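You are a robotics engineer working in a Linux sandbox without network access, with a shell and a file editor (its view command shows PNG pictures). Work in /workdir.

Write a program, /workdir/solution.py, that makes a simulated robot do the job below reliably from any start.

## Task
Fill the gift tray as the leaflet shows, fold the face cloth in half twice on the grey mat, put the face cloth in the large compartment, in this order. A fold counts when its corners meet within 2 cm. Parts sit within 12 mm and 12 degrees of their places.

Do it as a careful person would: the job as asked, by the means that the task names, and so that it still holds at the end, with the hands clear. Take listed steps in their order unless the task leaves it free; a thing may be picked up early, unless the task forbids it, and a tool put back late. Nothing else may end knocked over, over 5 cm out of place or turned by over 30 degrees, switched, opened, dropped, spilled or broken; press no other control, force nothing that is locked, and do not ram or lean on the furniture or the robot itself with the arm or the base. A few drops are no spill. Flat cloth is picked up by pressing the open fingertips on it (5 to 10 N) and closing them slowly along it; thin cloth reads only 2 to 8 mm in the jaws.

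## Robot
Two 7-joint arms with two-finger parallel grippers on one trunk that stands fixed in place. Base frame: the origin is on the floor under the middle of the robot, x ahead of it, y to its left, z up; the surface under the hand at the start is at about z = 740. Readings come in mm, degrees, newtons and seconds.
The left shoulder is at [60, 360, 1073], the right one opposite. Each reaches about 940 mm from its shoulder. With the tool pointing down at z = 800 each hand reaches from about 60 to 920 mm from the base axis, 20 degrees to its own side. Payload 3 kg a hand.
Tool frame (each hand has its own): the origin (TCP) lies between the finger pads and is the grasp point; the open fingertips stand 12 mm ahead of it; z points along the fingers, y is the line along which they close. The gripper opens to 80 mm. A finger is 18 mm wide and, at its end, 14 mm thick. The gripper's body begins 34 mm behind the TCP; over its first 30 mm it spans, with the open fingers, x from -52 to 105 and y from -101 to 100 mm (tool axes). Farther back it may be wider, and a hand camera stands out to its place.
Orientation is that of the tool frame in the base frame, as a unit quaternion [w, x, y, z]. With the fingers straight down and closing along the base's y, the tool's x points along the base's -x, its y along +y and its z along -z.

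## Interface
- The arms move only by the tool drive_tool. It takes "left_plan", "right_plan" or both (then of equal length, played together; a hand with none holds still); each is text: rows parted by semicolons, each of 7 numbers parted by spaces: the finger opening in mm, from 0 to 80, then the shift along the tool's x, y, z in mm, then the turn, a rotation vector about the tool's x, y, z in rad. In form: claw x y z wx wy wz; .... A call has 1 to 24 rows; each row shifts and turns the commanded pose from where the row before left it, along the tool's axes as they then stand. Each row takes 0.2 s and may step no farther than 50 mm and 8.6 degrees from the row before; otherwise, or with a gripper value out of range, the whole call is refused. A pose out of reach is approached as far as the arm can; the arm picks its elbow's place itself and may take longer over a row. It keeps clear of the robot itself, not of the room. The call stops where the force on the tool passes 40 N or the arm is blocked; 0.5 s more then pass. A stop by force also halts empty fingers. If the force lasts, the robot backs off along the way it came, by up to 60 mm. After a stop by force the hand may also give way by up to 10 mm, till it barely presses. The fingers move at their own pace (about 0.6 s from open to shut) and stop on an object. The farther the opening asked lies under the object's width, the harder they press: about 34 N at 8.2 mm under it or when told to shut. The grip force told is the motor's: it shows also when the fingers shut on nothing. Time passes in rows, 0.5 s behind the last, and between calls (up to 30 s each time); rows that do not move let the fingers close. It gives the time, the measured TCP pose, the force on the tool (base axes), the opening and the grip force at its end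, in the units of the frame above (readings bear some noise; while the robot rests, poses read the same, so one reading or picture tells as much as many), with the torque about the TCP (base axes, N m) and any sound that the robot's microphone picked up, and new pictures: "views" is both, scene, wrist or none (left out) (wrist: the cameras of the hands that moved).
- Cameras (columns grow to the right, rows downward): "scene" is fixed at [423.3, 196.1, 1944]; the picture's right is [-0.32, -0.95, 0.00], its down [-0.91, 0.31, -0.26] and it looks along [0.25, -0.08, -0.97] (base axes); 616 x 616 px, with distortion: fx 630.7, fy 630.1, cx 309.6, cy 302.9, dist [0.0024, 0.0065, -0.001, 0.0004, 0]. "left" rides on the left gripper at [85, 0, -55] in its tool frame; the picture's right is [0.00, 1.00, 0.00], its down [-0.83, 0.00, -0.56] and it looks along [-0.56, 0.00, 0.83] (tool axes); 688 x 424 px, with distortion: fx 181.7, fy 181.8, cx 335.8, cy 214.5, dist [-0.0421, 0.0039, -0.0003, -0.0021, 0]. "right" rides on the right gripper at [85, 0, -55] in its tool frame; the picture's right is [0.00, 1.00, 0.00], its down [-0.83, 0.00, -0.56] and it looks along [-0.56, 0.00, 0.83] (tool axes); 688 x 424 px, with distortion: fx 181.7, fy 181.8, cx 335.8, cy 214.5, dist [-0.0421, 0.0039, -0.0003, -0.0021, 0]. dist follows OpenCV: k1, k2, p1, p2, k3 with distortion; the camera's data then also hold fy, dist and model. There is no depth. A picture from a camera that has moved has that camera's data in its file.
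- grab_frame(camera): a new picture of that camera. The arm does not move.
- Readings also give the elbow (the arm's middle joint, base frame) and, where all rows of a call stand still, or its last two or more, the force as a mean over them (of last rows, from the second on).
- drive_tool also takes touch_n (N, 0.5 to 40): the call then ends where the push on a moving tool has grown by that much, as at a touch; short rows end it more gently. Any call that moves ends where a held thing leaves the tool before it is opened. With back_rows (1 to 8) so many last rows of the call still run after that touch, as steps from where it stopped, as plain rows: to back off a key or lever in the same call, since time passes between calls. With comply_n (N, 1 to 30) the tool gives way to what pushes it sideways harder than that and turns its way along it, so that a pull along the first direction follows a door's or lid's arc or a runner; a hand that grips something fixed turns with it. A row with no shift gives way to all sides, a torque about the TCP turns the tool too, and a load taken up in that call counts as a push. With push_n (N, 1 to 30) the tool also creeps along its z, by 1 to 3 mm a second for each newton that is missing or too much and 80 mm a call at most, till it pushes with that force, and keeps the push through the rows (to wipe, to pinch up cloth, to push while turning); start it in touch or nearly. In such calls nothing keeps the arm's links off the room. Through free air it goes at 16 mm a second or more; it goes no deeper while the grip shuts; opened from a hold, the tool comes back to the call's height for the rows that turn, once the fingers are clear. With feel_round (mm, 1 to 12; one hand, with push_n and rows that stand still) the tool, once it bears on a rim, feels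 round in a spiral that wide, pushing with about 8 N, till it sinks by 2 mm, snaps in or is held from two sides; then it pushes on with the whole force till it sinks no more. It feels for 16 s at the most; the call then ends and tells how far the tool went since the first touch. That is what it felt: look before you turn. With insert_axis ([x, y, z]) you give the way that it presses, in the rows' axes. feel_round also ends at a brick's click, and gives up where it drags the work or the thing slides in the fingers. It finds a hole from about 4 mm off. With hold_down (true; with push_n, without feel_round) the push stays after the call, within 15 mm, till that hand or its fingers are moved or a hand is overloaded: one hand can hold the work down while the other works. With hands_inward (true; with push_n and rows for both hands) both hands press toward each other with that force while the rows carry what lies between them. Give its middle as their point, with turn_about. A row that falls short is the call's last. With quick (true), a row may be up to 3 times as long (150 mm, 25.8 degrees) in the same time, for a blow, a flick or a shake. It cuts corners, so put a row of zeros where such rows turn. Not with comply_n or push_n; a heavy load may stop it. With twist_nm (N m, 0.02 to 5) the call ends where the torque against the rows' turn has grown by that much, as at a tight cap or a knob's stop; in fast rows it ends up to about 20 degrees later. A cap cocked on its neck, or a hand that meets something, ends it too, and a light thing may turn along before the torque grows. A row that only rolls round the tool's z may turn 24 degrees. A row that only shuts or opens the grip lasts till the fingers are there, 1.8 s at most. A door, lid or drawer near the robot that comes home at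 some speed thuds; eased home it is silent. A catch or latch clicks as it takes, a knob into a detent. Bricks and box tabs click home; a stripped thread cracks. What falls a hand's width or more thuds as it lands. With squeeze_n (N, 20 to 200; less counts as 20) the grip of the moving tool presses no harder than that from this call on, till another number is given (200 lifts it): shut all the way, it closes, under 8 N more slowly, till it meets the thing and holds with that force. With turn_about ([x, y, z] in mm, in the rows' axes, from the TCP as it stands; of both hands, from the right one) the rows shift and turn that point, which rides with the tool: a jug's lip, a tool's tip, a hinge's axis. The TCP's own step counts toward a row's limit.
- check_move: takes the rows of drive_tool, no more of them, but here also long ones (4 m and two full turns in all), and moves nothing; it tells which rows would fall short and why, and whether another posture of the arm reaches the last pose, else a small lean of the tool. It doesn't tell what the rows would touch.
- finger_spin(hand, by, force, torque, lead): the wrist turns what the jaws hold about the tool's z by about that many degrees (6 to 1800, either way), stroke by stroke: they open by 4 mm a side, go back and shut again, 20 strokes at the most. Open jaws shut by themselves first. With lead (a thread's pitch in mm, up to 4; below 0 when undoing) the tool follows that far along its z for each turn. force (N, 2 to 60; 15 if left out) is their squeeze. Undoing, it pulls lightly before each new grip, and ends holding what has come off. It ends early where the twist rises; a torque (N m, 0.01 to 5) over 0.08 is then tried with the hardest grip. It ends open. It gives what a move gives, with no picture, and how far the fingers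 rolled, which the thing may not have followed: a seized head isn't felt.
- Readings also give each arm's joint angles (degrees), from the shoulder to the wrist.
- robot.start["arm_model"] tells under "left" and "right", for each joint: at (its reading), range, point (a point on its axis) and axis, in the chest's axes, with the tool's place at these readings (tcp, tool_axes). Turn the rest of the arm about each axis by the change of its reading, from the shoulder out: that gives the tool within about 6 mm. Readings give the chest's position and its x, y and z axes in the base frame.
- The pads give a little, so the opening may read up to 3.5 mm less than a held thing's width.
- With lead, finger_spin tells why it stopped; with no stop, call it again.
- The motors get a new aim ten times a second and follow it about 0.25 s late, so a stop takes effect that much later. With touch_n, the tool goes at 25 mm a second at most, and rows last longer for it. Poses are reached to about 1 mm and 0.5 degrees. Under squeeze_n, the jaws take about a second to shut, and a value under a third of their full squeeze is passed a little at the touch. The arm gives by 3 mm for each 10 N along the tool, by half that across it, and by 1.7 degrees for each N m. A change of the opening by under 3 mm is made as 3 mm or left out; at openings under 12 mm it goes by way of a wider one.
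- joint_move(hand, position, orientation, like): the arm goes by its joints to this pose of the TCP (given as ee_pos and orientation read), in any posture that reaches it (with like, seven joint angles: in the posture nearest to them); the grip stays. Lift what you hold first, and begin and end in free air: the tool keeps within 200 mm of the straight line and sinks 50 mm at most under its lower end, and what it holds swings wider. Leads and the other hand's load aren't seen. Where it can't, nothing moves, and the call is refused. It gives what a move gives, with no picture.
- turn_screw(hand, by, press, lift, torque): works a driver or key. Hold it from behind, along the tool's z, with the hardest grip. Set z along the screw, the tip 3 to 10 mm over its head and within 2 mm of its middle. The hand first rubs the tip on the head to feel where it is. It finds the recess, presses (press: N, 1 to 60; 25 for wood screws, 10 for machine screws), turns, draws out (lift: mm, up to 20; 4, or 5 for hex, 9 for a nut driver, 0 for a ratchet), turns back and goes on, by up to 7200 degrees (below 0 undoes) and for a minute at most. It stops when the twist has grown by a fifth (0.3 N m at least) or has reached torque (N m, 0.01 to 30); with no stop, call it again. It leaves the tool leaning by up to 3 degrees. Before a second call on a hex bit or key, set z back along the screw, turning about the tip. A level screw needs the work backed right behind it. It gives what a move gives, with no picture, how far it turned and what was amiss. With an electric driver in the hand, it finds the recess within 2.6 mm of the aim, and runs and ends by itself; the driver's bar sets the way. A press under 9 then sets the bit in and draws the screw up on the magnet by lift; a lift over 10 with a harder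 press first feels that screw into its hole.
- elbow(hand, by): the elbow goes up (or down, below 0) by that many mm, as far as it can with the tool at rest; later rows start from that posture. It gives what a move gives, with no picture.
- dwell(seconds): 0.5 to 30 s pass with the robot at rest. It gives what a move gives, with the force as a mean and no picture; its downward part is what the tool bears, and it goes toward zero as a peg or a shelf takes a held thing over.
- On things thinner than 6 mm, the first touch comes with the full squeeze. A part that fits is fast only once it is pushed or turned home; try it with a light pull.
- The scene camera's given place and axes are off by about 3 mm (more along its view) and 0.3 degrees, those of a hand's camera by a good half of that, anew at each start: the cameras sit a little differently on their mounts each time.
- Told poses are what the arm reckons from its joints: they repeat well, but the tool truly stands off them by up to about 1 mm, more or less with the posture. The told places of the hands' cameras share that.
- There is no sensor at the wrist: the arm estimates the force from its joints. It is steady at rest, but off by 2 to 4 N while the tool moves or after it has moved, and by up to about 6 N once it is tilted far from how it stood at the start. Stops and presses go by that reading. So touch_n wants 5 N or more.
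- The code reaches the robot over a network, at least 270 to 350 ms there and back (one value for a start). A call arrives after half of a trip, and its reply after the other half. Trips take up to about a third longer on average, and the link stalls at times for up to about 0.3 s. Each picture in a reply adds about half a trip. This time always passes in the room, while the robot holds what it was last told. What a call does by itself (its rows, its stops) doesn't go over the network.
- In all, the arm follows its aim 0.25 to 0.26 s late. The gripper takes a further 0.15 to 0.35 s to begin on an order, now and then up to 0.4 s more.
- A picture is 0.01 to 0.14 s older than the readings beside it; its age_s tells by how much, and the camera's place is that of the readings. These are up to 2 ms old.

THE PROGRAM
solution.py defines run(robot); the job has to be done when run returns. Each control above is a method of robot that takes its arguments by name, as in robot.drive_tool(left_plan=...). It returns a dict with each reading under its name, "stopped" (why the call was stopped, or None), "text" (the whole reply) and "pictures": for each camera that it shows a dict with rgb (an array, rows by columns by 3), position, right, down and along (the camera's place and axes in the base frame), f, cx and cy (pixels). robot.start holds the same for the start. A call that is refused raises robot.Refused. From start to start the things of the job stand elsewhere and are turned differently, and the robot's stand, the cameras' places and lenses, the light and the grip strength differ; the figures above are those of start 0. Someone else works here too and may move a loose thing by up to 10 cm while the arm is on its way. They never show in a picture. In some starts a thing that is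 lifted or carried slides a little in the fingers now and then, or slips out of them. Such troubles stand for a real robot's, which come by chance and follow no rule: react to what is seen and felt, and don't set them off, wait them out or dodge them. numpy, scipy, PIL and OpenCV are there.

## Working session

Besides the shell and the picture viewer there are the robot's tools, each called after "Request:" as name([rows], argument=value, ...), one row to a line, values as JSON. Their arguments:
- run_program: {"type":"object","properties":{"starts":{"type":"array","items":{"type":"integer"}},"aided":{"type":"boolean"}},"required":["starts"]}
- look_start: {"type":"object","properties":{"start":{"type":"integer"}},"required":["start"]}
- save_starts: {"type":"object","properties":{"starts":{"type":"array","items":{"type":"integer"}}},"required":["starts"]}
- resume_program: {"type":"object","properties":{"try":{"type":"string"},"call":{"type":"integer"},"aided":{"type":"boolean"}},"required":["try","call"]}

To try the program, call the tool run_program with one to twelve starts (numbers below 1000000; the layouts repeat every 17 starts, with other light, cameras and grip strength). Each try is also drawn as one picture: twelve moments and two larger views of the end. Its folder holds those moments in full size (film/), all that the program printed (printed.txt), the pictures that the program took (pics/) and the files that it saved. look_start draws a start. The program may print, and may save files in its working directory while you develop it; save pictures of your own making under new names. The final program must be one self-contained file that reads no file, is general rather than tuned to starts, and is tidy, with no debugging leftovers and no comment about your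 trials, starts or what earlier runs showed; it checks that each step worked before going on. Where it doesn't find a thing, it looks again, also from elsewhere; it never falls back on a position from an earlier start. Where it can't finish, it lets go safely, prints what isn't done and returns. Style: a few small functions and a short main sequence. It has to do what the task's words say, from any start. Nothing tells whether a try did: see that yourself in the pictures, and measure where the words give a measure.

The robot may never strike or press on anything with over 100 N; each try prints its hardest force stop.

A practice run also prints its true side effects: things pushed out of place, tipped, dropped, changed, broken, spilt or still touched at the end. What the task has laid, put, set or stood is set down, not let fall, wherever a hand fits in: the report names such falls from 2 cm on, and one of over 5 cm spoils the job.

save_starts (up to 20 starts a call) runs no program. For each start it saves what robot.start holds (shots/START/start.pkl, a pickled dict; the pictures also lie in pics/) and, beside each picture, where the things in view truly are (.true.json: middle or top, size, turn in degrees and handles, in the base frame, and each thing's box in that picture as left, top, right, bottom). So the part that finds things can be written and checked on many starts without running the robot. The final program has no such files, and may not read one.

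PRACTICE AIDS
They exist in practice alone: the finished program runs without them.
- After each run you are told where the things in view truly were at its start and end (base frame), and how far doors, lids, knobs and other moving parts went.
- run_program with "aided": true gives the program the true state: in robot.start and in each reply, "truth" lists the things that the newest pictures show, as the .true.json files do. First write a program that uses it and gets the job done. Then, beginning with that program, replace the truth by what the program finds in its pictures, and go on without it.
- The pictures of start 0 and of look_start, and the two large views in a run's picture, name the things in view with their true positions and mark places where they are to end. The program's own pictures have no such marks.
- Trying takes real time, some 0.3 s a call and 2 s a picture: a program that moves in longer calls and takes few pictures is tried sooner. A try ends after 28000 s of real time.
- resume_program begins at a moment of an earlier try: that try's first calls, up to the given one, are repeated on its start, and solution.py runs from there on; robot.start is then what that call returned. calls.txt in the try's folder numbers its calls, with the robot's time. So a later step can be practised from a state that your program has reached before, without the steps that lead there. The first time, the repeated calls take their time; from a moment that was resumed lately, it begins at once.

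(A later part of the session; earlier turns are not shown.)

View /tmp/a.png

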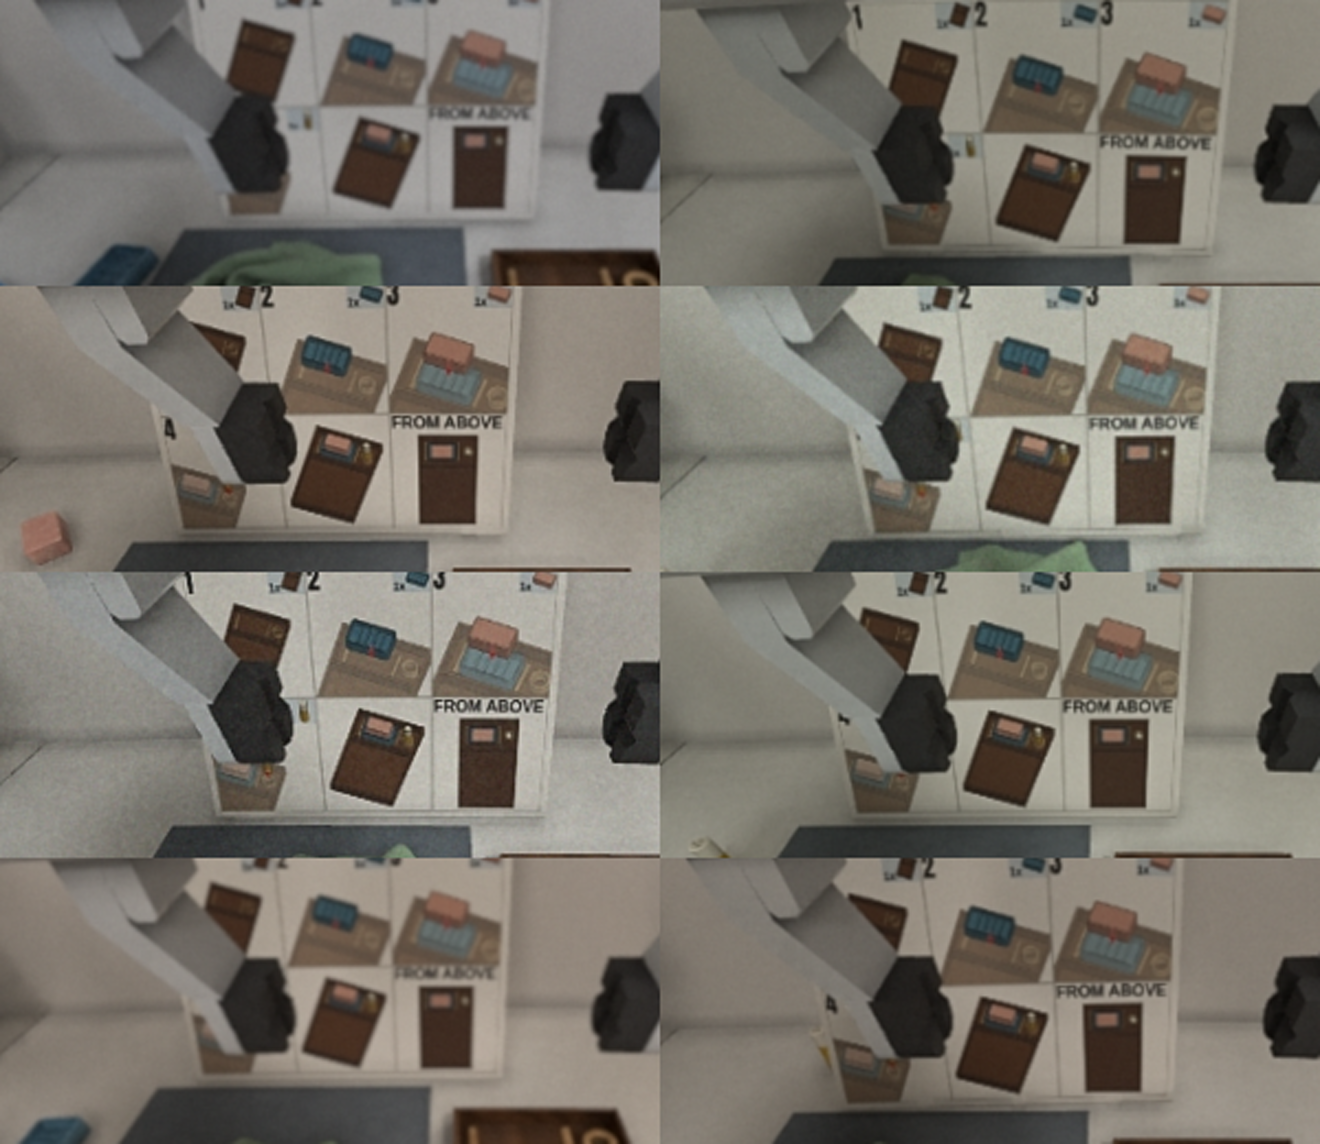

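```bash
cd /workdir; wc -l src/*.py; cat src/a_core.py src/b_find.py
```

```text
  234 src/a_core.py
  145 src/b_find.py
  347 src/c_parts.py
  340 src/d_cloth.py
   37 src/e_main.py
 1103 total
"""Fill the gift tray, fold the face cloth twice on the mat and lay it in the tray.

Lengths are in mm and angles in degrees, all in the robot's base frame.
"""
from collections import namedtuple
from itertools import product

import cv2
import numpy as np
from scipy.optimize import least_squares
from scipy.spatial import cKDTree
from scipy.spatial.transform import Rotation as Rot

SIDE = {"left": 1, "right": -1}
TABLE, MAT_TOP, TRAVEL = 740.0, 742.0, 850.0
UP = np.array([0.0, 0.0, 1.0])
CLEAR_ROWS = 250  # the fingers show below this row of a wrist picture

# Hue from, hue to, saturation from, to, and brightness from, to, against the white table.
COLOURS = {
    "blue": (185, 228, 0.28, 1.0, 0.06, 9.0),
    "pink": (-25, 17, 0.13, 0.50, 0.30, 9.0),
    "yellow": (36, 60, 0.48, 1.0, 0.15, 9.0),
    "green": (66, 168, 0.07, 1.0, 0.08, 9.0),
    "grey": (175, 265, 0.05, 0.30, 0.12, 0.75),
    "brown": (-20, 45, 0.14, 1.0, 0.0, 0.72),
}

Pose = namedtuple("Pose", "pos rot")


class Failed(Exception):
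    """A step that could not be done."""


# ---------------------------------------------------------------- geometry

def vec(*parts):
    return np.hstack(parts).astype(float)


def norm(v):
    return np.linalg.norm(v, axis=-1)


def unit(v):
    return v / max(norm(v), 1e-9)


def turn(axis, degrees):
    return Rot.from_euler(axis, degrees, degrees=True)


def heading(v):
    return np.degrees(np.arctan2(v[1], v[0]))


def towards(yaw):
    return vec(np.cos(np.radians(yaw)), np.sin(np.radians(yaw)))


def wrap(angle, period=360):
    return (angle + period / 2) % period - period / 2


def down(yaw=0.0, lean=(0, 0)):
    """Fingers down, turned by yaw, their tips then swung along the vector lean."""
    return Rot.from_rotvec([lean[1], -lean[0], 0], degrees=True) * turn("z", yaw) * turn("y", 180)


def shoulder(hand):
    return vec(60, 360 * SIDE[hand], 1073)


def spare_reach(hand, pos, rot):
    """How much farther the arm could stretch from this pose of its tool."""
    x, y, z = rot.inv().apply(shoulder(hand) - pos).T
    return 719 - np.hypot(z + 210, np.hypot(x, y) - 88)


def twist(hand, pos, rot):
    """How far the last joint stands from the middle of its range."""
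    return angles(hand, rot)[0] - heading(pos - shoulder(hand)) + 45 * SIDE[hand]


def reachable(hand, pose, spare):
    return spare_reach(hand, *pose) > spare and abs(twist(hand, *pose)) < 152


# ---------------------------------------------------------------- robot

class View:
    """A wrist picture, undistorted and white-balanced."""

    def __init__(self, pic, white):
        lens = np.array([[pic["f"], 0, pic["cx"]], [0, pic.get("fy", pic["f"]), pic["cy"]], [0, 0, 1]])
        rgb = cv2.undistort(pic["rgb"], lens, vec(pic.get("dist", np.zeros(5))))[:CLEAR_ROWS]
        self.rgb = cv2.GaussianBlur(np.float32(rgb / white), (0, 0), 0.9)
        self.hsv = cv2.cvtColor(self.rgb, cv2.COLOR_RGB2HSV)
        self.eye = vec(pic["position"])
        self.matrix = lens @ np.array([pic["right"], pic["down"], pic["along"]])

    def pixels(self, points):
        q = (points - self.eye) @ self.matrix.T
        return q[..., :2] / np.maximum(q[..., 2:], 1)

    def ground(self, pixels, z):
        rays = np.c_[pixels, np.ones(len(pixels))] @ np.linalg.inv(self.matrix).T
        return self.eye + rays * (z - self.eye[2]) / np.minimum(rays[:, 2:], -1e-3)

    def inside(self, pixels):
        return np.all((pixels > 1) & (pixels < vec(self.hsv.shape[1::-1]) - 2), axis=-1)

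    def mask(self, colour):
        h0, h1, s0, s1, v0, v1 = COLOURS[colour]
        h, s, v = cv2.split(self.hsv)
        hit = ((h - h0) % 360 < h1 - h0) & (s > s0) & (s <= s1) & (v > v0) & (v < v1)
        return cv2.medianBlur(np.uint8(hit), 3)

    def sample(self, image, points):
        """The image's values where these points show, NaN where they are out of sight."""
        pixels = self.pixels(points)
        seen = self.inside(pixels)
        u, v = np.moveaxis(np.where(seen[..., None], pixels, 0).round().astype(int), -1, 0)
        return np.where(seen, image[v, u], np.nan)


class Bot:
    """The robot, moved by way points in the base frame."""

    def __init__(self, robot):
        self.robot, self.state = robot, robot.start
        self.grip = {hand: 80.0 for hand in SIDE}
        self.white = {}

    def pos(self, hand):
        return vec(self.state[hand + "_ee_pos"])

    def rot(self, hand):
        return Rot.from_quat(np.roll(self.state[hand + "_orientation"], -1))

    def width(self, hand):
        return self.state[hand + "_grip_width"]

    def look(self, hand):
        pic = self.robot.grab_frame(camera=hand)["pictures"][hand]
        if hand not in self.white:
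            band = cv2.blur(pic["rgb"], (5, 5))[100:CLEAR_ROWS].reshape(-1, 3)
            self.white[hand] = np.mean(band[band.min(1) >= np.percentile(band.min(1), 70)], axis=0)
        return View(pic, self.white[hand])

    def go(self, paths, step=45.0, still=0, **options):
        """Run hand -> [(pos, rot, opening), ...]; None keeps a value. Returns why it stopped."""
        now = {hand: (self.pos(hand), self.rot(hand), self.grip[hand]) for hand in paths}
        rows = {hand: [] for hand in paths}
        for points in zip(*paths.values()):
            goal = {hand: [old if new is None else new for old, new in zip(now[hand], (*point, None, None, None))]
                    for hand, point in zip(paths, points)}
            count = max(max(norm(goal[h][0] - now[h][0]) / step,
                            norm(angles(h, goal[h][1]) - angles(h, now[h][1])) / 7) for h in paths)
            for hand in paths:
                rows[hand] += rows_between(hand, now[hand], goal[hand], max(1, int(np.ceil(count))))
            now = goal
        for hand in paths:
            self.grip[hand] = now[hand][2]
            rows[hand] += [f"{self.grip[hand]:.1f} 0 0 0 0 0 0"] * still
        for first in range(0, len(rows[hand]), 24):
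            plans = {hand + "_plan": ";".join(rows[hand][first:first + 24]) for hand in paths}
            self.state = self.robot.drive_tool(**plans, **options)
            if self.state["stopped"] or "out of reach" in self.state["text"]:
                break
        return self.state["stopped"]

    def move(self, hand, pos=None, rot=None, opening=None, **options):
        return self.go({hand: [(pos, rot, opening)]}, **options)

    def reach(self, paths, **options):
        """Like go, but fails unless every hand gets to the end of its path."""
        stopped = self.go(paths, **options)
        if stopped or any(norm(self.pos(hand) - path[-1][0]) > 20 for hand, path in paths.items()):
            raise Failed(stopped or "a place was out of reach")

    def travel(self, goals):
        """Take each empty hand to its (pos, rot, opening), going up first and over what is on the table."""
        def paths():
            return {hand: [(over(self.pos(hand)),), (over(pos), *rest), (pos,)] for hand, (pos, *rest) in goals.items()}

        self.park(*filter(self.twisted, goals))
        try:
            self.reach(paths())
        except Failed:
            if self.state["stopped"]:
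                raise
            self.park(*SIDE)
            self.reach(paths())

    def twisted(self, hand):
        return any(abs(self.state[hand + "_joint angles"][joint]) > 75 for joint in (2, 4))

    def park(self, *hands):
        """Take the hands out of the way, with their elbows up and their wrists straight."""
        for hand in hands:
            spot = vec(610, 470 * SIDE[hand], 1020)
            if norm(self.pos(hand) - spot) > 60 or self.twisted(hand):
                if self.go({hand: [(over(self.pos(hand)),), (spot, down(), 80)]}):
                    raise Failed(self.state["stopped"])
                try:
                    self.state = self.robot.joint_move(hand=hand, position=spot.tolist(), orientation=[0, 0, 1, 0],
                                                       like=[-10, 5, 0, 125, 0, 50, -10])
                except self.robot.Refused as reason:
                    raise Failed(reason)


def over(pos):
    return vec(pos[:2], max(pos[2], TRAVEL))


def angles(hand, rot):
    """The yaw and lean of down() for this orientation, the yaw within the wrist's range."""
    tips = rot.apply(UP)
    lean = unit(tips[:2]) * np.degrees(np.arccos(np.clip(-tips[2], -1, 1)))
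    yaw = heading((down() * down(0, lean).inv() * rot).apply([-1, 0, 0]))
    return vec(wrap(yaw + 45 * SIDE[hand]) - 45 * SIDE[hand], lean)


def rows_between(hand, start, end, count):
    a, b = angles(hand, start[1]), angles(hand, end[1])
    rots = [down(x[0], x[1:]) for x in np.linspace(a, b, count + 1)]
    openings = np.linspace(start[2], end[2], count + 1)[1:]
    shift = (end[0] - start[0]) / count
    return [" ".join(f"{x:.5f}" for x in vec(opening, r0.inv().apply(shift), (r0.inv() * r1).as_rotvec()))
            for opening, r0, r1 in zip(openings, rots, rots[1:])]


# ---------------------------------------------------------------- finding rigid things

def prism(length, width, radius, heights):
    """Points on the edges of a box with rounded upright corners."""
    arcs = [(np.sign(d) * (vec(length, width) / 2 - radius) + radius * d)
            for d in map(towards, np.arange(11.25, 360, 22.5))]
    return np.array([vec(p, z) for p in arcs for z in heights])


# hull: the coloured body; cap: a white piece that may hide some of it; seat: its place in the tray.
Thing = namedtuple("Thing", "name colour size hull cap seat", defaults=(None, None))
MAT = Thing("grey mat", "grey", vec(370, 380, 2), prism(370, 380, 0, [1]))
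TRAY = Thing("gift tray", "brown", vec(288, 194, 28), prism(288, 194, 0, [-14, 14]))
DISH = Thing("soap dish", "blue", vec(96, 58, 24), np.r_[prism(96, 58, 7, [12]), prism(93, 55, 7, [-11])],
             seat=vec(94, 20.5, 4))
SOAP = Thing("gift soap", "pink", vec(72, 42, 24),
             np.r_[prism(72, 42, 4, [-9, 9]), prism(67, 37, 2, [-12, 12])], seat=vec(94, 20.5, 20))
BALM = Thing("lip balm", "yellow", vec(21, 21, 60), prism(20, 20, 10, [-30, 8]),
             cap=prism(21, 21, 10.5, [8, 30]), seat=vec(94, -65.5, 22))


def tilt(pose):
    return np.degrees(np.arccos(np.clip(pose.rot.apply(UP)[2], -1, 1)))


def yaw_of(pose):
    return heading(pose.rot.apply([1, 0, 0]))


def placed(pose, points):
    return pose.pos + pose.rot.apply(points)


def foot(thing, pose):
    return placed(pose, thing.hull)[:, 2].min()


def outside(points, corners):
    """Distance of points from the convex hull of corners, below zero within it."""
    hull = corners[cv2.convexHull(np.float32(corners), returnPoints=False)[:, 0]]
    edges = np.roll(hull, -1, axis=0) - hull
    hull, edges = hull[norm(edges) > 1e-3], edges[norm(edges) > 1e-3]
    normals = edges[:, ::-1] * [1, -1] / norm(edges)[:, None]
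    return np.max(points @ normals.T - np.sum(hull * normals, axis=1), axis=1)


def off_silhouette(view, thing, pose, pixels):
    """Distance of pixels from the coloured silhouette that the thing has in this pose."""
    gap = outside(pixels, view.pixels(placed(pose, thing.hull)))
    if thing.cap is not None and pose.rot.inv().apply(view.eye - pose.pos)[2] > thing.cap[:, 2].min():
        gap = np.maximum(gap, -outside(pixels, view.pixels(placed(pose, thing.cap))))
    return gap


Blob = namedtuple("Blob", "view middle outline filled")


def contours(mask):
    return cv2.findContours(np.uint8(mask), cv2.RETR_EXTERNAL, cv2.CHAIN_APPROX_NONE)[0]


def blobs(view, thing):
    """Patches of the thing's colour and size within reach; its deeper tone parts it from like neighbours."""
    found, mask = [], view.mask(thing.colour)
    for saturation in (0, 0.73):
        for contour in contours(mask & (view.hsv[..., 1] > saturation)):
            outline, z = contour[:, 0].astype(float), TABLE + thing.size.min() / 2
            middle, sides, _ = cv2.minAreaRect(np.float32(view.ground(outline, z)[:, :2]))
            outline = outline[view.inside(outline)]
            fits = min(sides) > 0.35 * min(thing.size[:2]) and max(sides) < 1.3 * norm(thing.size) + 20
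            if fits and len(outline) > 12 and 380 < middle[0] < 1000 and abs(middle[1]) < 650:
                filled = cv2.drawContours(np.zeros_like(mask), [contour], 0, 1, -1)
                found.append(Blob(view, vec(middle, z), outline[::1 + len(outline) // 90], filled))
                mask = mask & ~filled
    return found


def overlap(blob, thing, pose, blur):
    """How well a blob and the silhouette, grown by blur, cover each other, from 0 to 1."""
    corners = np.r_[blob.outline, blob.view.pixels(placed(pose, thing.hull))]
    axes = np.linspace(corners.min(0) - 1, corners.max(0) + 1, 40).round().T
    pixels = np.stack(np.meshgrid(*axes), -1).reshape(-1, 2)
    pixels = pixels[blob.view.inside(pixels)].astype(int)
    model = off_silhouette(blob.view, thing, pose, pixels) < blur
    seen = blob.filled[pixels[:, 1], pixels[:, 0]] > 0
    return np.sum(model & seen) / max(np.sum(model | seen), 1)


def fit(group, thing, guess, free):
    """Score and pose near guess that explain the blobs; free picks from x, y, z and the turns."""
    def pose_of(values):
        change = np.zeros(6)
        change[free] = values[:-1]
        return Pose(guess.pos + change[:3], Rot.from_rotvec(change[3:], degrees=True) * guess.rot)

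    def errors(values):
        pose, blur = pose_of(values), values[-1]
        gaps = [off_silhouette(b.view, thing, pose, b.outline) + 0.5 - blur for b in group]
        return vec(*gaps, blur + blur ** 3 / 4, 0.01 * values, [min(0, foot(thing, pose) - TABLE)] * 40)

    values = np.zeros(len(free) + 1)
    for loss in ("soft_l1", "cauchy"):
        values = least_squares(errors, values, loss=loss, x_scale=10, ftol=1e-3, max_nfev=20).x
    pose, blur = pose_of(values), np.clip(values[-1], -1.5, 1.5)
    rests = -4 < foot(thing, pose) - TABLE < 65
    return rests * np.mean([overlap(blob, thing, pose, blur) for blob in group]), pose


def best(scored):
    return max(scored, key=lambda pair: pair[0], default=(-np.inf, None))


def explain(group, thing, floor):
    """Score and pose of the thing, upright on the floor unless another pose fits clearly better."""
    middle = np.mean([blob.middle for blob in group], axis=0)
    stand = vec(middle[:2], floor + thing.size[2] / 2)
    score, pose = best(fit(group, thing, Pose(stand, turn("z", yaw)), [0, 1, 5]) for yaw in (0, 60, -60))
    if thing.seat is not None and len(group) > 1:
        fallen = [Pose(middle, turn("xz", [90, yaw])) for yaw in range(0, 360, 72) if score < 0.85]
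        other = best(fit(group, thing, guess, list(range(6))) for guess in [pose] + fallen)
        if thing is not BALM and tilt(other[1]) > 90:
            other = other[0], Pose(other[1].pos, other[1].rot * turn("x", 180))
        differs = tilt(other[1]) > 6 or other[1].pos[2] > stand[2] + 3
        if differs and 1 - other[0] < 0.7 * (1 - score) - 0.02:
            return other
    return score, pose


def locate(views, thing, near=None, floor=TABLE):
    """The pose of the thing that best explains the views, or None."""
    seen = [blobs(view, thing) for view in views]
    tried, results = [], []
    for seed in sum(seen, []):
        if near is not None and norm((seed.middle - near)[:2]) > 130:
            continue
        if all(norm(seed.middle - other) > 20 for other in tried):
            tried.append(seed.middle)
            group = [min(found, key=lambda b: norm(b.middle - seed.middle)) for found in seen if found]
            group = [blob for blob in group if norm(blob.middle - seed.middle) < 70]
            score, pose = explain(group, thing, floor)
            results.append((score - 0.2 * (1 - len(group) / len(views)), pose))
    score, pose = best(results)
    return pose if score > 0.6 else None
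```

```bash
cd /workdir; cat src/c_parts.py src/e_main.py; cat dev/build.sh; ls dev
```

```text
def survey(bot, hand, round_=0):
    """Two views of this hand's side of the table, from other places in each round."""
    x, shift = ((560, 0), (660, 40), (500, -60))[round_ % 3]
    bot.park(*set(SIDE) - {hand})
    views = []
    for y in (330, 170):
        bot.travel({hand: (vec(x, SIDE[hand] * (y + shift), 1040), down(0, (5, 0)), 80)})
        views.append(bot.look(hand))
    return views


def close_views(bot, hand, target, round_=0, facing=True, z=TRAVEL):
    """Two views from just above; where they face each other, the camera's offset cancels out."""
    out = unit((target - shoulder(hand))[:2])
    yaws = heading(out) + SIDE[hand] * vec((50, -130) if facing else (35, -45)) + (0, 45, -35)[round_ % 3]
    bot.park(*set(SIDE) - {hand})
    views = []
    for yaw in sorted(yaws, key=lambda yaw: abs(yaw - angles(hand, bot.rot(hand))[0])):
        for lean in range(0, 60, 10):
            pos, rot = vec(target[:2] - out * (z - target[2]) * np.tan(np.radians(lean)), z), down(yaw, out * lean)
            if spare_reach(hand, pos, rot) > 15:
                break
        bot.travel({hand: (pos, rot, 80)})
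        views.append(bot.look(hand))
    return views


def find_fixture(bot, thing):
    """Pose of the mat or the tray, its x pointing away from the robot, and the views it was seen in."""
    for round_ in range(3):
        views = survey(bot, "right", round_)
        pose = locate(views, thing)
        if pose:
            return Pose(pose.pos, turn("z", wrap(yaw_of(pose), 180))), views
    raise Failed(f"the {thing.name} was not found")


def grid(xs, ys):
    return np.stack(np.meshgrid(xs, ys, indexing="ij"), -1)


def raised(points, z):
    return np.insert(np.asarray(points, float), 2, z, axis=-1)


def seat(tray, part):
    return Pose(placed(tray, part.seat), tray.rot * turn("z", 90))


def ring_shift(view, tray):
    """How far the balm's ring lies from where this pose of the tray has it; None if it is not seen."""
    steps = np.arange(-34, 34.1, 0.25)
    cells = grid(steps, steps)
    pixels = view.pixels(raised(seat(tray, BALM).pos[:2] + cells, TABLE + 22))
    image = cv2.remap(view.rgb[..., 1], np.float32(pixels), None, cv2.INTER_LINEAR)
    radius = norm(cells[48:-48, 48:-48])
    match = cv2.matchTemplate(image, np.float32((radius > 12.5) & (radius < 18.5)), cv2.TM_CCOEFF_NORMED,
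                              mask=np.uint8(radius < 22))
    match = np.nan_to_num(match, posinf=0)
    return vec(cells[88:-88, 88:-88].reshape(-1, 2)[match.argmax()], 0) if match.max() > 0.5 else None


def find_tray(bot):
    tray, views = find_fixture(bot, TRAY)
    shifts = [ring_shift(view, tray) for view in close_views(bot, "right", seat(tray, BALM).pos)]
    if all(shift is not None for shift in shifts):
        tray = Pose(tray.pos + np.mean(shifts, axis=0), tray.rot)
    return tray, views


# ---------------------------------------------------------------- gripping parts

TABLE_CELLS = grid(np.arange(400, 1050, 5), np.arange(-550, 700, 5)).reshape(-1, 2)


def fixtures(mat, tray):
    """Points on the leaflets that stand behind the mat and on the tray's walls."""
    x, y = (TABLE_CELLS - mat.pos[:2]).T
    leaflets = raised(TABLE_CELLS, TABLE + (x - 195) * 1.37)[(x > 195) & ((abs(y + 115) < 215) | (y > 470))]
    x, y, _ = tray.rot.inv().apply(raised(TABLE_CELLS, 0) - tray.pos).T
    walls = (abs(x) < 145) & (abs(y) < 98) & ((abs(x) > 138) | (abs(y) > 91) | (abs(x - 47) < 4))
    return np.r_[leaflets[::3], raised(TABLE_CELLS[walls], TABLE + TRAY.size[2])]


def obstacles(views, mat, tray, part, pose):
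    """Points on the fixtures and on all coloured things but the part."""
    points = [fixtures(mat, tray)]
    cells = TABLE_CELLS[outside(TABLE_CELLS, placed(pose, part.hull)[:, :2]) > 12]
    masks = [cv2.dilate(sum(map(view.mask, ("blue", "pink", "yellow", "green"))), None) for view in views]
    for z in TABLE + np.arange(8, 65, 7):
        votes = np.array([view.sample(mask, raised(cells, z)) for view, mask in zip(views, masks)])
        cells = cells[(np.sum(votes > 0, axis=0) > 1) & (np.sum(votes == 0, axis=0) == 0)]
        points.append(raised(cells, z))
    balm = part is not BALM and locate(views, BALM)
    return np.vstack(points + ([placed(balm, np.r_[BALM.hull, BALM.cap])] if balm else []))


def clearance(points, grip, opening):
    """Least distance of the fingers, the hand and its camera from these points and from the table."""
    gap = opening / 2
    boxes = np.array([[(-9, gap, -10), (9, gap + 15, 12)], [(-11, gap, -34), (11, gap + 27, -10)],
                      [(-30, 0, -110), (30, 101, -34)], [(-52, 0, -110), (102, 25, -40)],
                      [(-70, 0, -260), (70, 70, -110)]])
    local = grip.rot.inv().apply(points - grip.pos)
    local[:, 1] = abs(local[:, 1])
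    beyond = np.maximum(boxes[:, :1] - local, local - boxes[:, 1:]).max(axis=2)
    corners = np.array([corner for box in boxes[1:] for corner in product(*box.T)])
    return min(beyond.min(initial=99), placed(grip, corners)[:, 2].min() - TABLE + 8)


def grips(part, pose):
    """(cost, tool pose, width, opening) of the ways to take a part."""
    along = pose.rot.apply(UP if part is BALM else [1, 0, 0])
    standing = abs(along[2]) > 0.85
    across = heading(along) if part is BALM else heading(pose.rot.apply([0, 1, 0])) - 90
    yaws = range(0, 360, 15) if part is BALM and tilt(pose) < 5 else (across, across + 180)
    shifts = [12] if part is BALM else [np.sign(along[2]) * 26] if standing else (0, 14, -14, 28, -28)
    for yaw, lean, shift, (skew, room) in product(yaws, range(-50, 51, 10), shifts,
                                                  ((0, 22), (0, 12), (15, 22), (-15, 22))):
        grip = Pose(pose.pos + along * shift + UP * (0 if standing else 6), down(yaw + skew, towards(yaw + skew) * lean))
        yield abs(lean) / 10 + abs(shift) / 14 + (abs(skew) + 22 - room) / 2, grip, part.size[1], part.size[1] + room
    for yaw in (across - 90, across + 90):
        if part is DISH and tilt(pose) < 10:
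            for end in (50, -50):
                yield 8, Pose(pose.pos + along * end + UP * 9.5, down(yaw)), 4, 20
        elif part is not DISH and not standing:
            yield 10, Pose(pose.pos + UP * 6, down(yaw)), part.size.max(), 80


def righted(hand, part, pose, grip, spot):
    """Cost and tool pose of standing the gripped part on the spot, or else of laying it with its top to the arm."""
    closing, top = grip.rot.apply([0, 1, 0]), pose.rot.apply(UP)
    swing = Rot.from_rotvec(closing * np.arctan2(np.cross(top, UP) @ closing, top[2]))
    swings = [(abs(yaw) / 30, turn("z", yaw) * swing) for yaw in (0, 60, -60, 120, -120, 180) if abs(closing @ top) < 0.5]
    for cost, swing in swings + [(18, turn("z", heading(shoulder(hand) - spot) - heading(top)))]:
        pos = spot + swing.apply(grip.pos - pose.pos) - UP * foot(part, Pose(0, swing * pose.rot))
        end = Pose(pos, swing * grip.rot)
        if norm(angles(hand, end.rot)[1:]) < 53 and reachable(hand, end, 10) and clearance(UP[None], end, 40) > 6:
            break
    return cost, end


def choose_grip(hand, part, pose, points, spot):
    """The grip with the most room around the hand: its pose, width and opening, and its pose at the spot."""
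    points = points[norm((points - pose.pos)[:, :2]) < 220]
    scored = []
    for cost, grip, width, opening in grips(part, pose):
        if reachable(hand, grip, 3):
            room = clearance(points, grip, opening)
            detour, end = righted(hand, part, pose, grip, spot)
            cost += detour + (twist(hand, *grip) / 100) ** 2
            scored.append((4 * min(room, 0) + min(room, 12) + min(room, 25) / 10 - cost, (grip, width, opening, end)))
    if not scored:
        raise Failed(f"the {part.name} is out of reach")
    return best(scored)[1]


def route(points, mat, part, pose, grip, goal, lifts):
    """Way points from the grip to above the goal, as low and as short as the things around allow."""
    def room(pos):
        near = points[norm((points - pos)[:, :2]) < 140] - pos + grip.pos
        beside = np.max(abs(pose.rot.inv().apply(near - pose.pos)) - part.size / 2, axis=1)
        return min(clearance(near, grip, part.size[1]), beside.min(initial=99))

    start, goal = grip.pos[:2], goal[:2]
    vias = mat.pos[:2] + grid(np.arange(-150, 151, 50), np.arange(-300, 301, 60)).reshape(-1, 2)
    vias = [(start + goal) / 2] + sorted(vias, key=lambda via: norm(via - start) + norm(via - goal))[:40]
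    for lift in lifts:
        for via in vias:
            way = raised([start, via, goal], grip.pos[2] + lift)
            enough = np.clip(room(way[0]) - 1, 2, 10)
            if all(room(pos) > enough for pos in np.linspace(way[:-1], way[1:], 14).reshape(-1, 3)):
                return way
    return raised([start, start - vec(60, 0), goal], TRAVEL)


def free_spot(points, mat):
    """A clear place on the mat that both arms reach."""
    spots = raised(mat.pos[:2] + grid(np.arange(-140, 60, 10), np.arange(-130, 131, 10)).reshape(-1, 2), MAT_TOP)
    reach = np.min([spare_reach(hand, spots, down()) for hand in SIDE], axis=0)
    room = cKDTree(points[:, :2]).query(spots[:, :2])[0]
    return spots[np.argmax(np.minimum(room, 100) + 3 * np.minimum(reach, 40) + 0.2 * spots[:, 0])]


def pick(bot, hand, part, pose, grip, opening, width):
    """Take the part, if it still lies where it was seen. Returns how much higher than planned it is held."""
    bot.travel({hand: (vec(grip.pos[:2], TRAVEL), grip.rot, opening)})
    if not any(overlap(blob, part, pose, 0) > (0.45 if part is BALM else 0.7) for blob in blobs(bot.look(hand), part)):
        raise Failed(f"the {part.name} has moved")
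    if not bot.move(hand, grip.pos + UP * 24, step=5, touch_n=10):
        bot.move(hand, grip.pos, step=4, touch_n=8)
    if norm(bot.pos(hand) - grip.pos) > 9:
        raise Failed(f"the hand did not get to the {part.name}")
    bot.move(hand, opening=0, still=2)
    if not max(width - 6, 1) < bot.width(hand) < width + 5:
        raise Failed(f"the {part.name} is not in the fingers")
    return bot.pos(hand)[2] - grip.pos[2]


def carry(bot, hand, way, rot):
    bot.reach({hand: [(way[0],), (way[1],), (way[2], rot)]}, step=25)
    if bot.width(hand) < 1:
        raise Failed("the part slipped out of the fingers")


def set_down(bot, hand, pos, gap):
    """Lower what is held, slowly over the last gap, until it bears. Returns the height left."""
    if bot.pos(hand)[2] > pos[2] + gap + 10:
        bot.move(hand, pos + UP * gap, step=15)
    bot.move(hand, pos - UP * 4, step=2.5, touch_n=6)
    return bot.pos(hand)[2] - pos[2]


def let_go(bot, hand, room=14):
    bot.move(hand, opening=min(80, max(bot.width(hand) + room, bot.grip[hand])), still=1)
    bot.move(hand, over(bot.pos(hand)), step=25)


def free_hands(bot):
    """Put down whatever is still held and raise the hands."""
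    for hand in SIDE:
        if bot.grip[hand] == 0:
            bot.move(hand, still=2)
            if bot.width(hand) > 1:
                bot.move(hand, vec(bot.pos(hand)[:2], TABLE + 18), step=5, touch_n=6)
        if bot.grip[hand] == 0 or bot.pos(hand)[2] < TRAVEL - 10:
            let_go(bot, hand)


def bring_to_mat(bot, hand, part, pose, points, mat):
    """Stand the part upright where the right hand can take it."""
    spot = free_spot(points, mat)
    grip, width, opening, end = choose_grip(hand, part, pose, points, spot)
    way = route(points, mat, part, pose, grip, end.pos, (19, 40, 78) if tilt(pose) < 10 else (60, 90))
    pick(bot, hand, part, pose, grip, opening, width)
    carry(bot, hand, way, end.rot)
    set_down(bot, hand, end.pos, 20)
    let_go(bot, hand)
    return spot


# ---------------------------------------------------------------- filling the tray

def hold(part, pose, aside=0):
    """The tool's pose for putting a part in: no finger fits beside the dish, so it goes by an end wall."""
    if part is DISH:
        return Pose(placed(pose, vec(46 + aside, 0, 9.5)), pose.rot * down(-90))
    return Pose(placed(pose, vec(0, 0, 10)), pose.rot * down())


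def hang(view, part, pose):
    """How far the held part has slid down from this pose."""
    score, seen = best(fit([blob], part, pose, [2]) for blob in blobs(view, part))
    return pose.pos[2] - seen.pos[2] if score > 0.6 else 0


def insert(bot, part, tray, higher):
    """Lower the held part into its seat; False if the tray has moved or the part does not go in."""
    hand, goal = "right", seat(tray, part)
    end, view = hold(part, goal), bot.look(hand)
    shift = ring_shift(view, tray)
    if (shift is None or norm(shift) > 8) and not in_place([view], BALM, tray):
        return False
    target = end.pos + UP * higher
    target += UP * hang(view, part, Pose(goal.pos + bot.pos(hand) - target, goal.rot))
    bot.reach({hand: [(vec(target[:2], bot.pos(hand)[2]), end.rot)]}, step=15)
    if set_down(bot, hand, target, 24) > (15 if part is DISH else 2.5):
        bot.move(hand, push_n=10, feel_round=4, still=8)
    return bot.pos(hand)[2] < target[2] + (9 if part is BALM else 18)


def put_in_tray(bot, part, pose, points, mat, tray, attempt):
    hand, goal = "right", seat(tray, part)
    pose = Pose(pose.pos, turn("z", 90 if part is BALM else wrap(yaw_of(pose) - 120, 180) + 120))
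    opening, width = (20, 4) if part is DISH else (part.size[1] + 22, part.size[1])
    grip, end = hold(part, pose, (3, 5)[attempt % 2]), hold(part, goal)
    way = route(points, mat, part, pose, grip, placed(end, vec(-30 * (part is not SOAP), 0, 0)), (56, 78))
    higher = pick(bot, hand, part, pose, grip, opening, width)
    carry(bot, hand, way, end.rot)
    if not insert(bot, part, tray, higher):
        bot.reach({hand: [(vec(bot.pos(hand)[:2], way[2][2]),)]}, step=15)
        carry(bot, hand, way[::-1], grip.rot)
        raise Failed(f"the {part.name} did not go in")
    let_go(bot, hand, 10)
    return goal.pos


def in_place(views, part, tray):
    goal = seat(tray, part)
    if part is BALM:  # its ring hides too much to locate it, but its body shows in the hole from all sides
        offsets = raised(grid(range(-6, 7, 2), range(-6, 7, 2)), 0).reshape(-1, 1, 3)
        axes = goal.pos + offsets - np.outer(range(10, 24), UP)
        return np.all([view.sample(view.mask("yellow"), axes).mean(1) > 0.6 for view in views], axis=0).any()
    group = [best((overlap(blob, part, goal, 0), blob) for blob in blobs(view, part))[1] for view in views]
    if not all(group):
        return False
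    score, pose = fit(group, part, goal, [0, 1, 2, 5])
    return score > 0.8 and norm(pose.pos - goal.pos) < 11 and abs(wrap(yaw_of(pose) - yaw_of(goal))) < 8


def floor_under(pos, part, mat, tray):
    goal = seat(tray, part).pos
    if norm((pos - goal)[:2]) < 20:
        return goal[2] - part.size[2] / 2
    for base, thing, z in ((tray, TRAY, TABLE + 6), (mat, MAT, MAT_TOP)):
        if outside(pos[None, :2], placed(base, thing.hull)[:, :2]) < 0:
            return z
    return TABLE


def search(bot, part, attempt):
    for hand, round_ in product(SIDE, range(3)):
        views = survey(bot, hand, attempt + round_)
        pose = locate(views, part)
        if pose:
            return pose.pos, views
    raise Failed(f"the {part.name} was not found")


def fill(bot, part, mat):
    """Bring one part to its place in the tray, by way of the mat, as no one arm reaches both."""
    tray = near = None
    for attempt in range(14):
        try:
            if near is None:
                tray, right_views = find_tray(bot)
                near, views = search(bot, part, attempt)
            hand = "right" if spare_reach("right", near, down()) > 25 and near[1] < mat.pos[1] + 150 else "left"
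            close = close_views(bot, hand, near, attempt // 2, hand == "right")
            if in_place(close, part, tray):
                return
            pose = locate(close, part, near, floor_under(near, part, mat, tray))
            if not pose:
                raise Failed(f"the {part.name} is not where it was expected")
            points = obstacles(close + (right_views if hand == "right" else views), mat, tray, part, pose)
            room = np.min(norm((points - pose.pos)[:, :2]))
            if hand == "right" and tilt(pose) < 5 and foot(part, pose) < TABLE + 5 and room > 55:
                near = put_in_tray(bot, part, pose, points, mat, tray, attempt)
            else:
                near = bring_to_mat(bot, hand, part, pose, points, mat)
        except Failed as reason:
            print(f"Looking again: {reason}")
            free_hands(bot)
            near = None
    raise Failed(f"the {part.name} is not in its place")




# ---------------------------------------------------------------- the job

def fold_and_stow(bot, mat):
    middle = vec(mat.pos[0] - 45, 0.6 * mat.pos[1])  # on the mat, and in reach of both arms
    for _ in range(5):
        try:
            flat = flatten(bot, mat, find_fixture(bot, TRAY)[0], middle)
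            corners = second_fold(bot, *first_fold(bot, flat))
            tray, _ = find_fixture(bot, TRAY)
            stow(bot, corners, tray)
            return tray
        except Failed as reason:
            print(f"Starting over with the face cloth: {reason}")
            put_back(bot, middle)
    raise Failed("the face cloth does not lie folded in the large compartment")


def run(robot):
    bot = Bot(robot)
    to_do = [f"put the {part.name} in the tray" for part in (DISH, SOAP, BALM)] + ["fold and put away the face cloth"]
    try:
        mat, _ = find_fixture(bot, MAT)
        for part in (DISH, SOAP, BALM):
            fill(bot, part, mat)
            del to_do[0]
        tray = fold_and_stow(bot, mat)
        to_do = ["see that the parts still sit in the tray"]
        for part in (SOAP, BALM):
            if not in_place(close_views(bot, "right", seat(tray, part).pos), part, tray):
                fill(bot, part, mat)
        bot.park(*SIDE)
        print("Done.")
    except (Failed, robot.Refused) as reason:
        print(f"Stopped, because {reason}. Not done: {'; '.join(to_do)}.")
        free_hands(bot)
#!/bin/sh
cd /workdir && cat src/[a-e]*.py dev/$1.py dev/hook.py > solution.py && python3 -c "import ast;ast.parse(open('solution.py').read())" && python3 -m pyflakes solution.py 2>/dev/null; true
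base.py
build.sh
d_cloth_v21.py
dishstat.py
e1.py
e10.py
e11.py
e12.py
e13.py
e2.py
e3.py
e4.py
e5.py
e6.py
e7.py
e8.py
e9.py
ed.py
ev_c.py
ev_q.py
ev_seat.py
ev_seat2.py
hook.py
last.py
lg
m_all.py
m_cloth.py
m_flat.py
m_parts.py
m_x.py
m_x1.py
mont.py
off.py
t1.py
t2.py
tm.py
tops.py
util.py
vm.py
```

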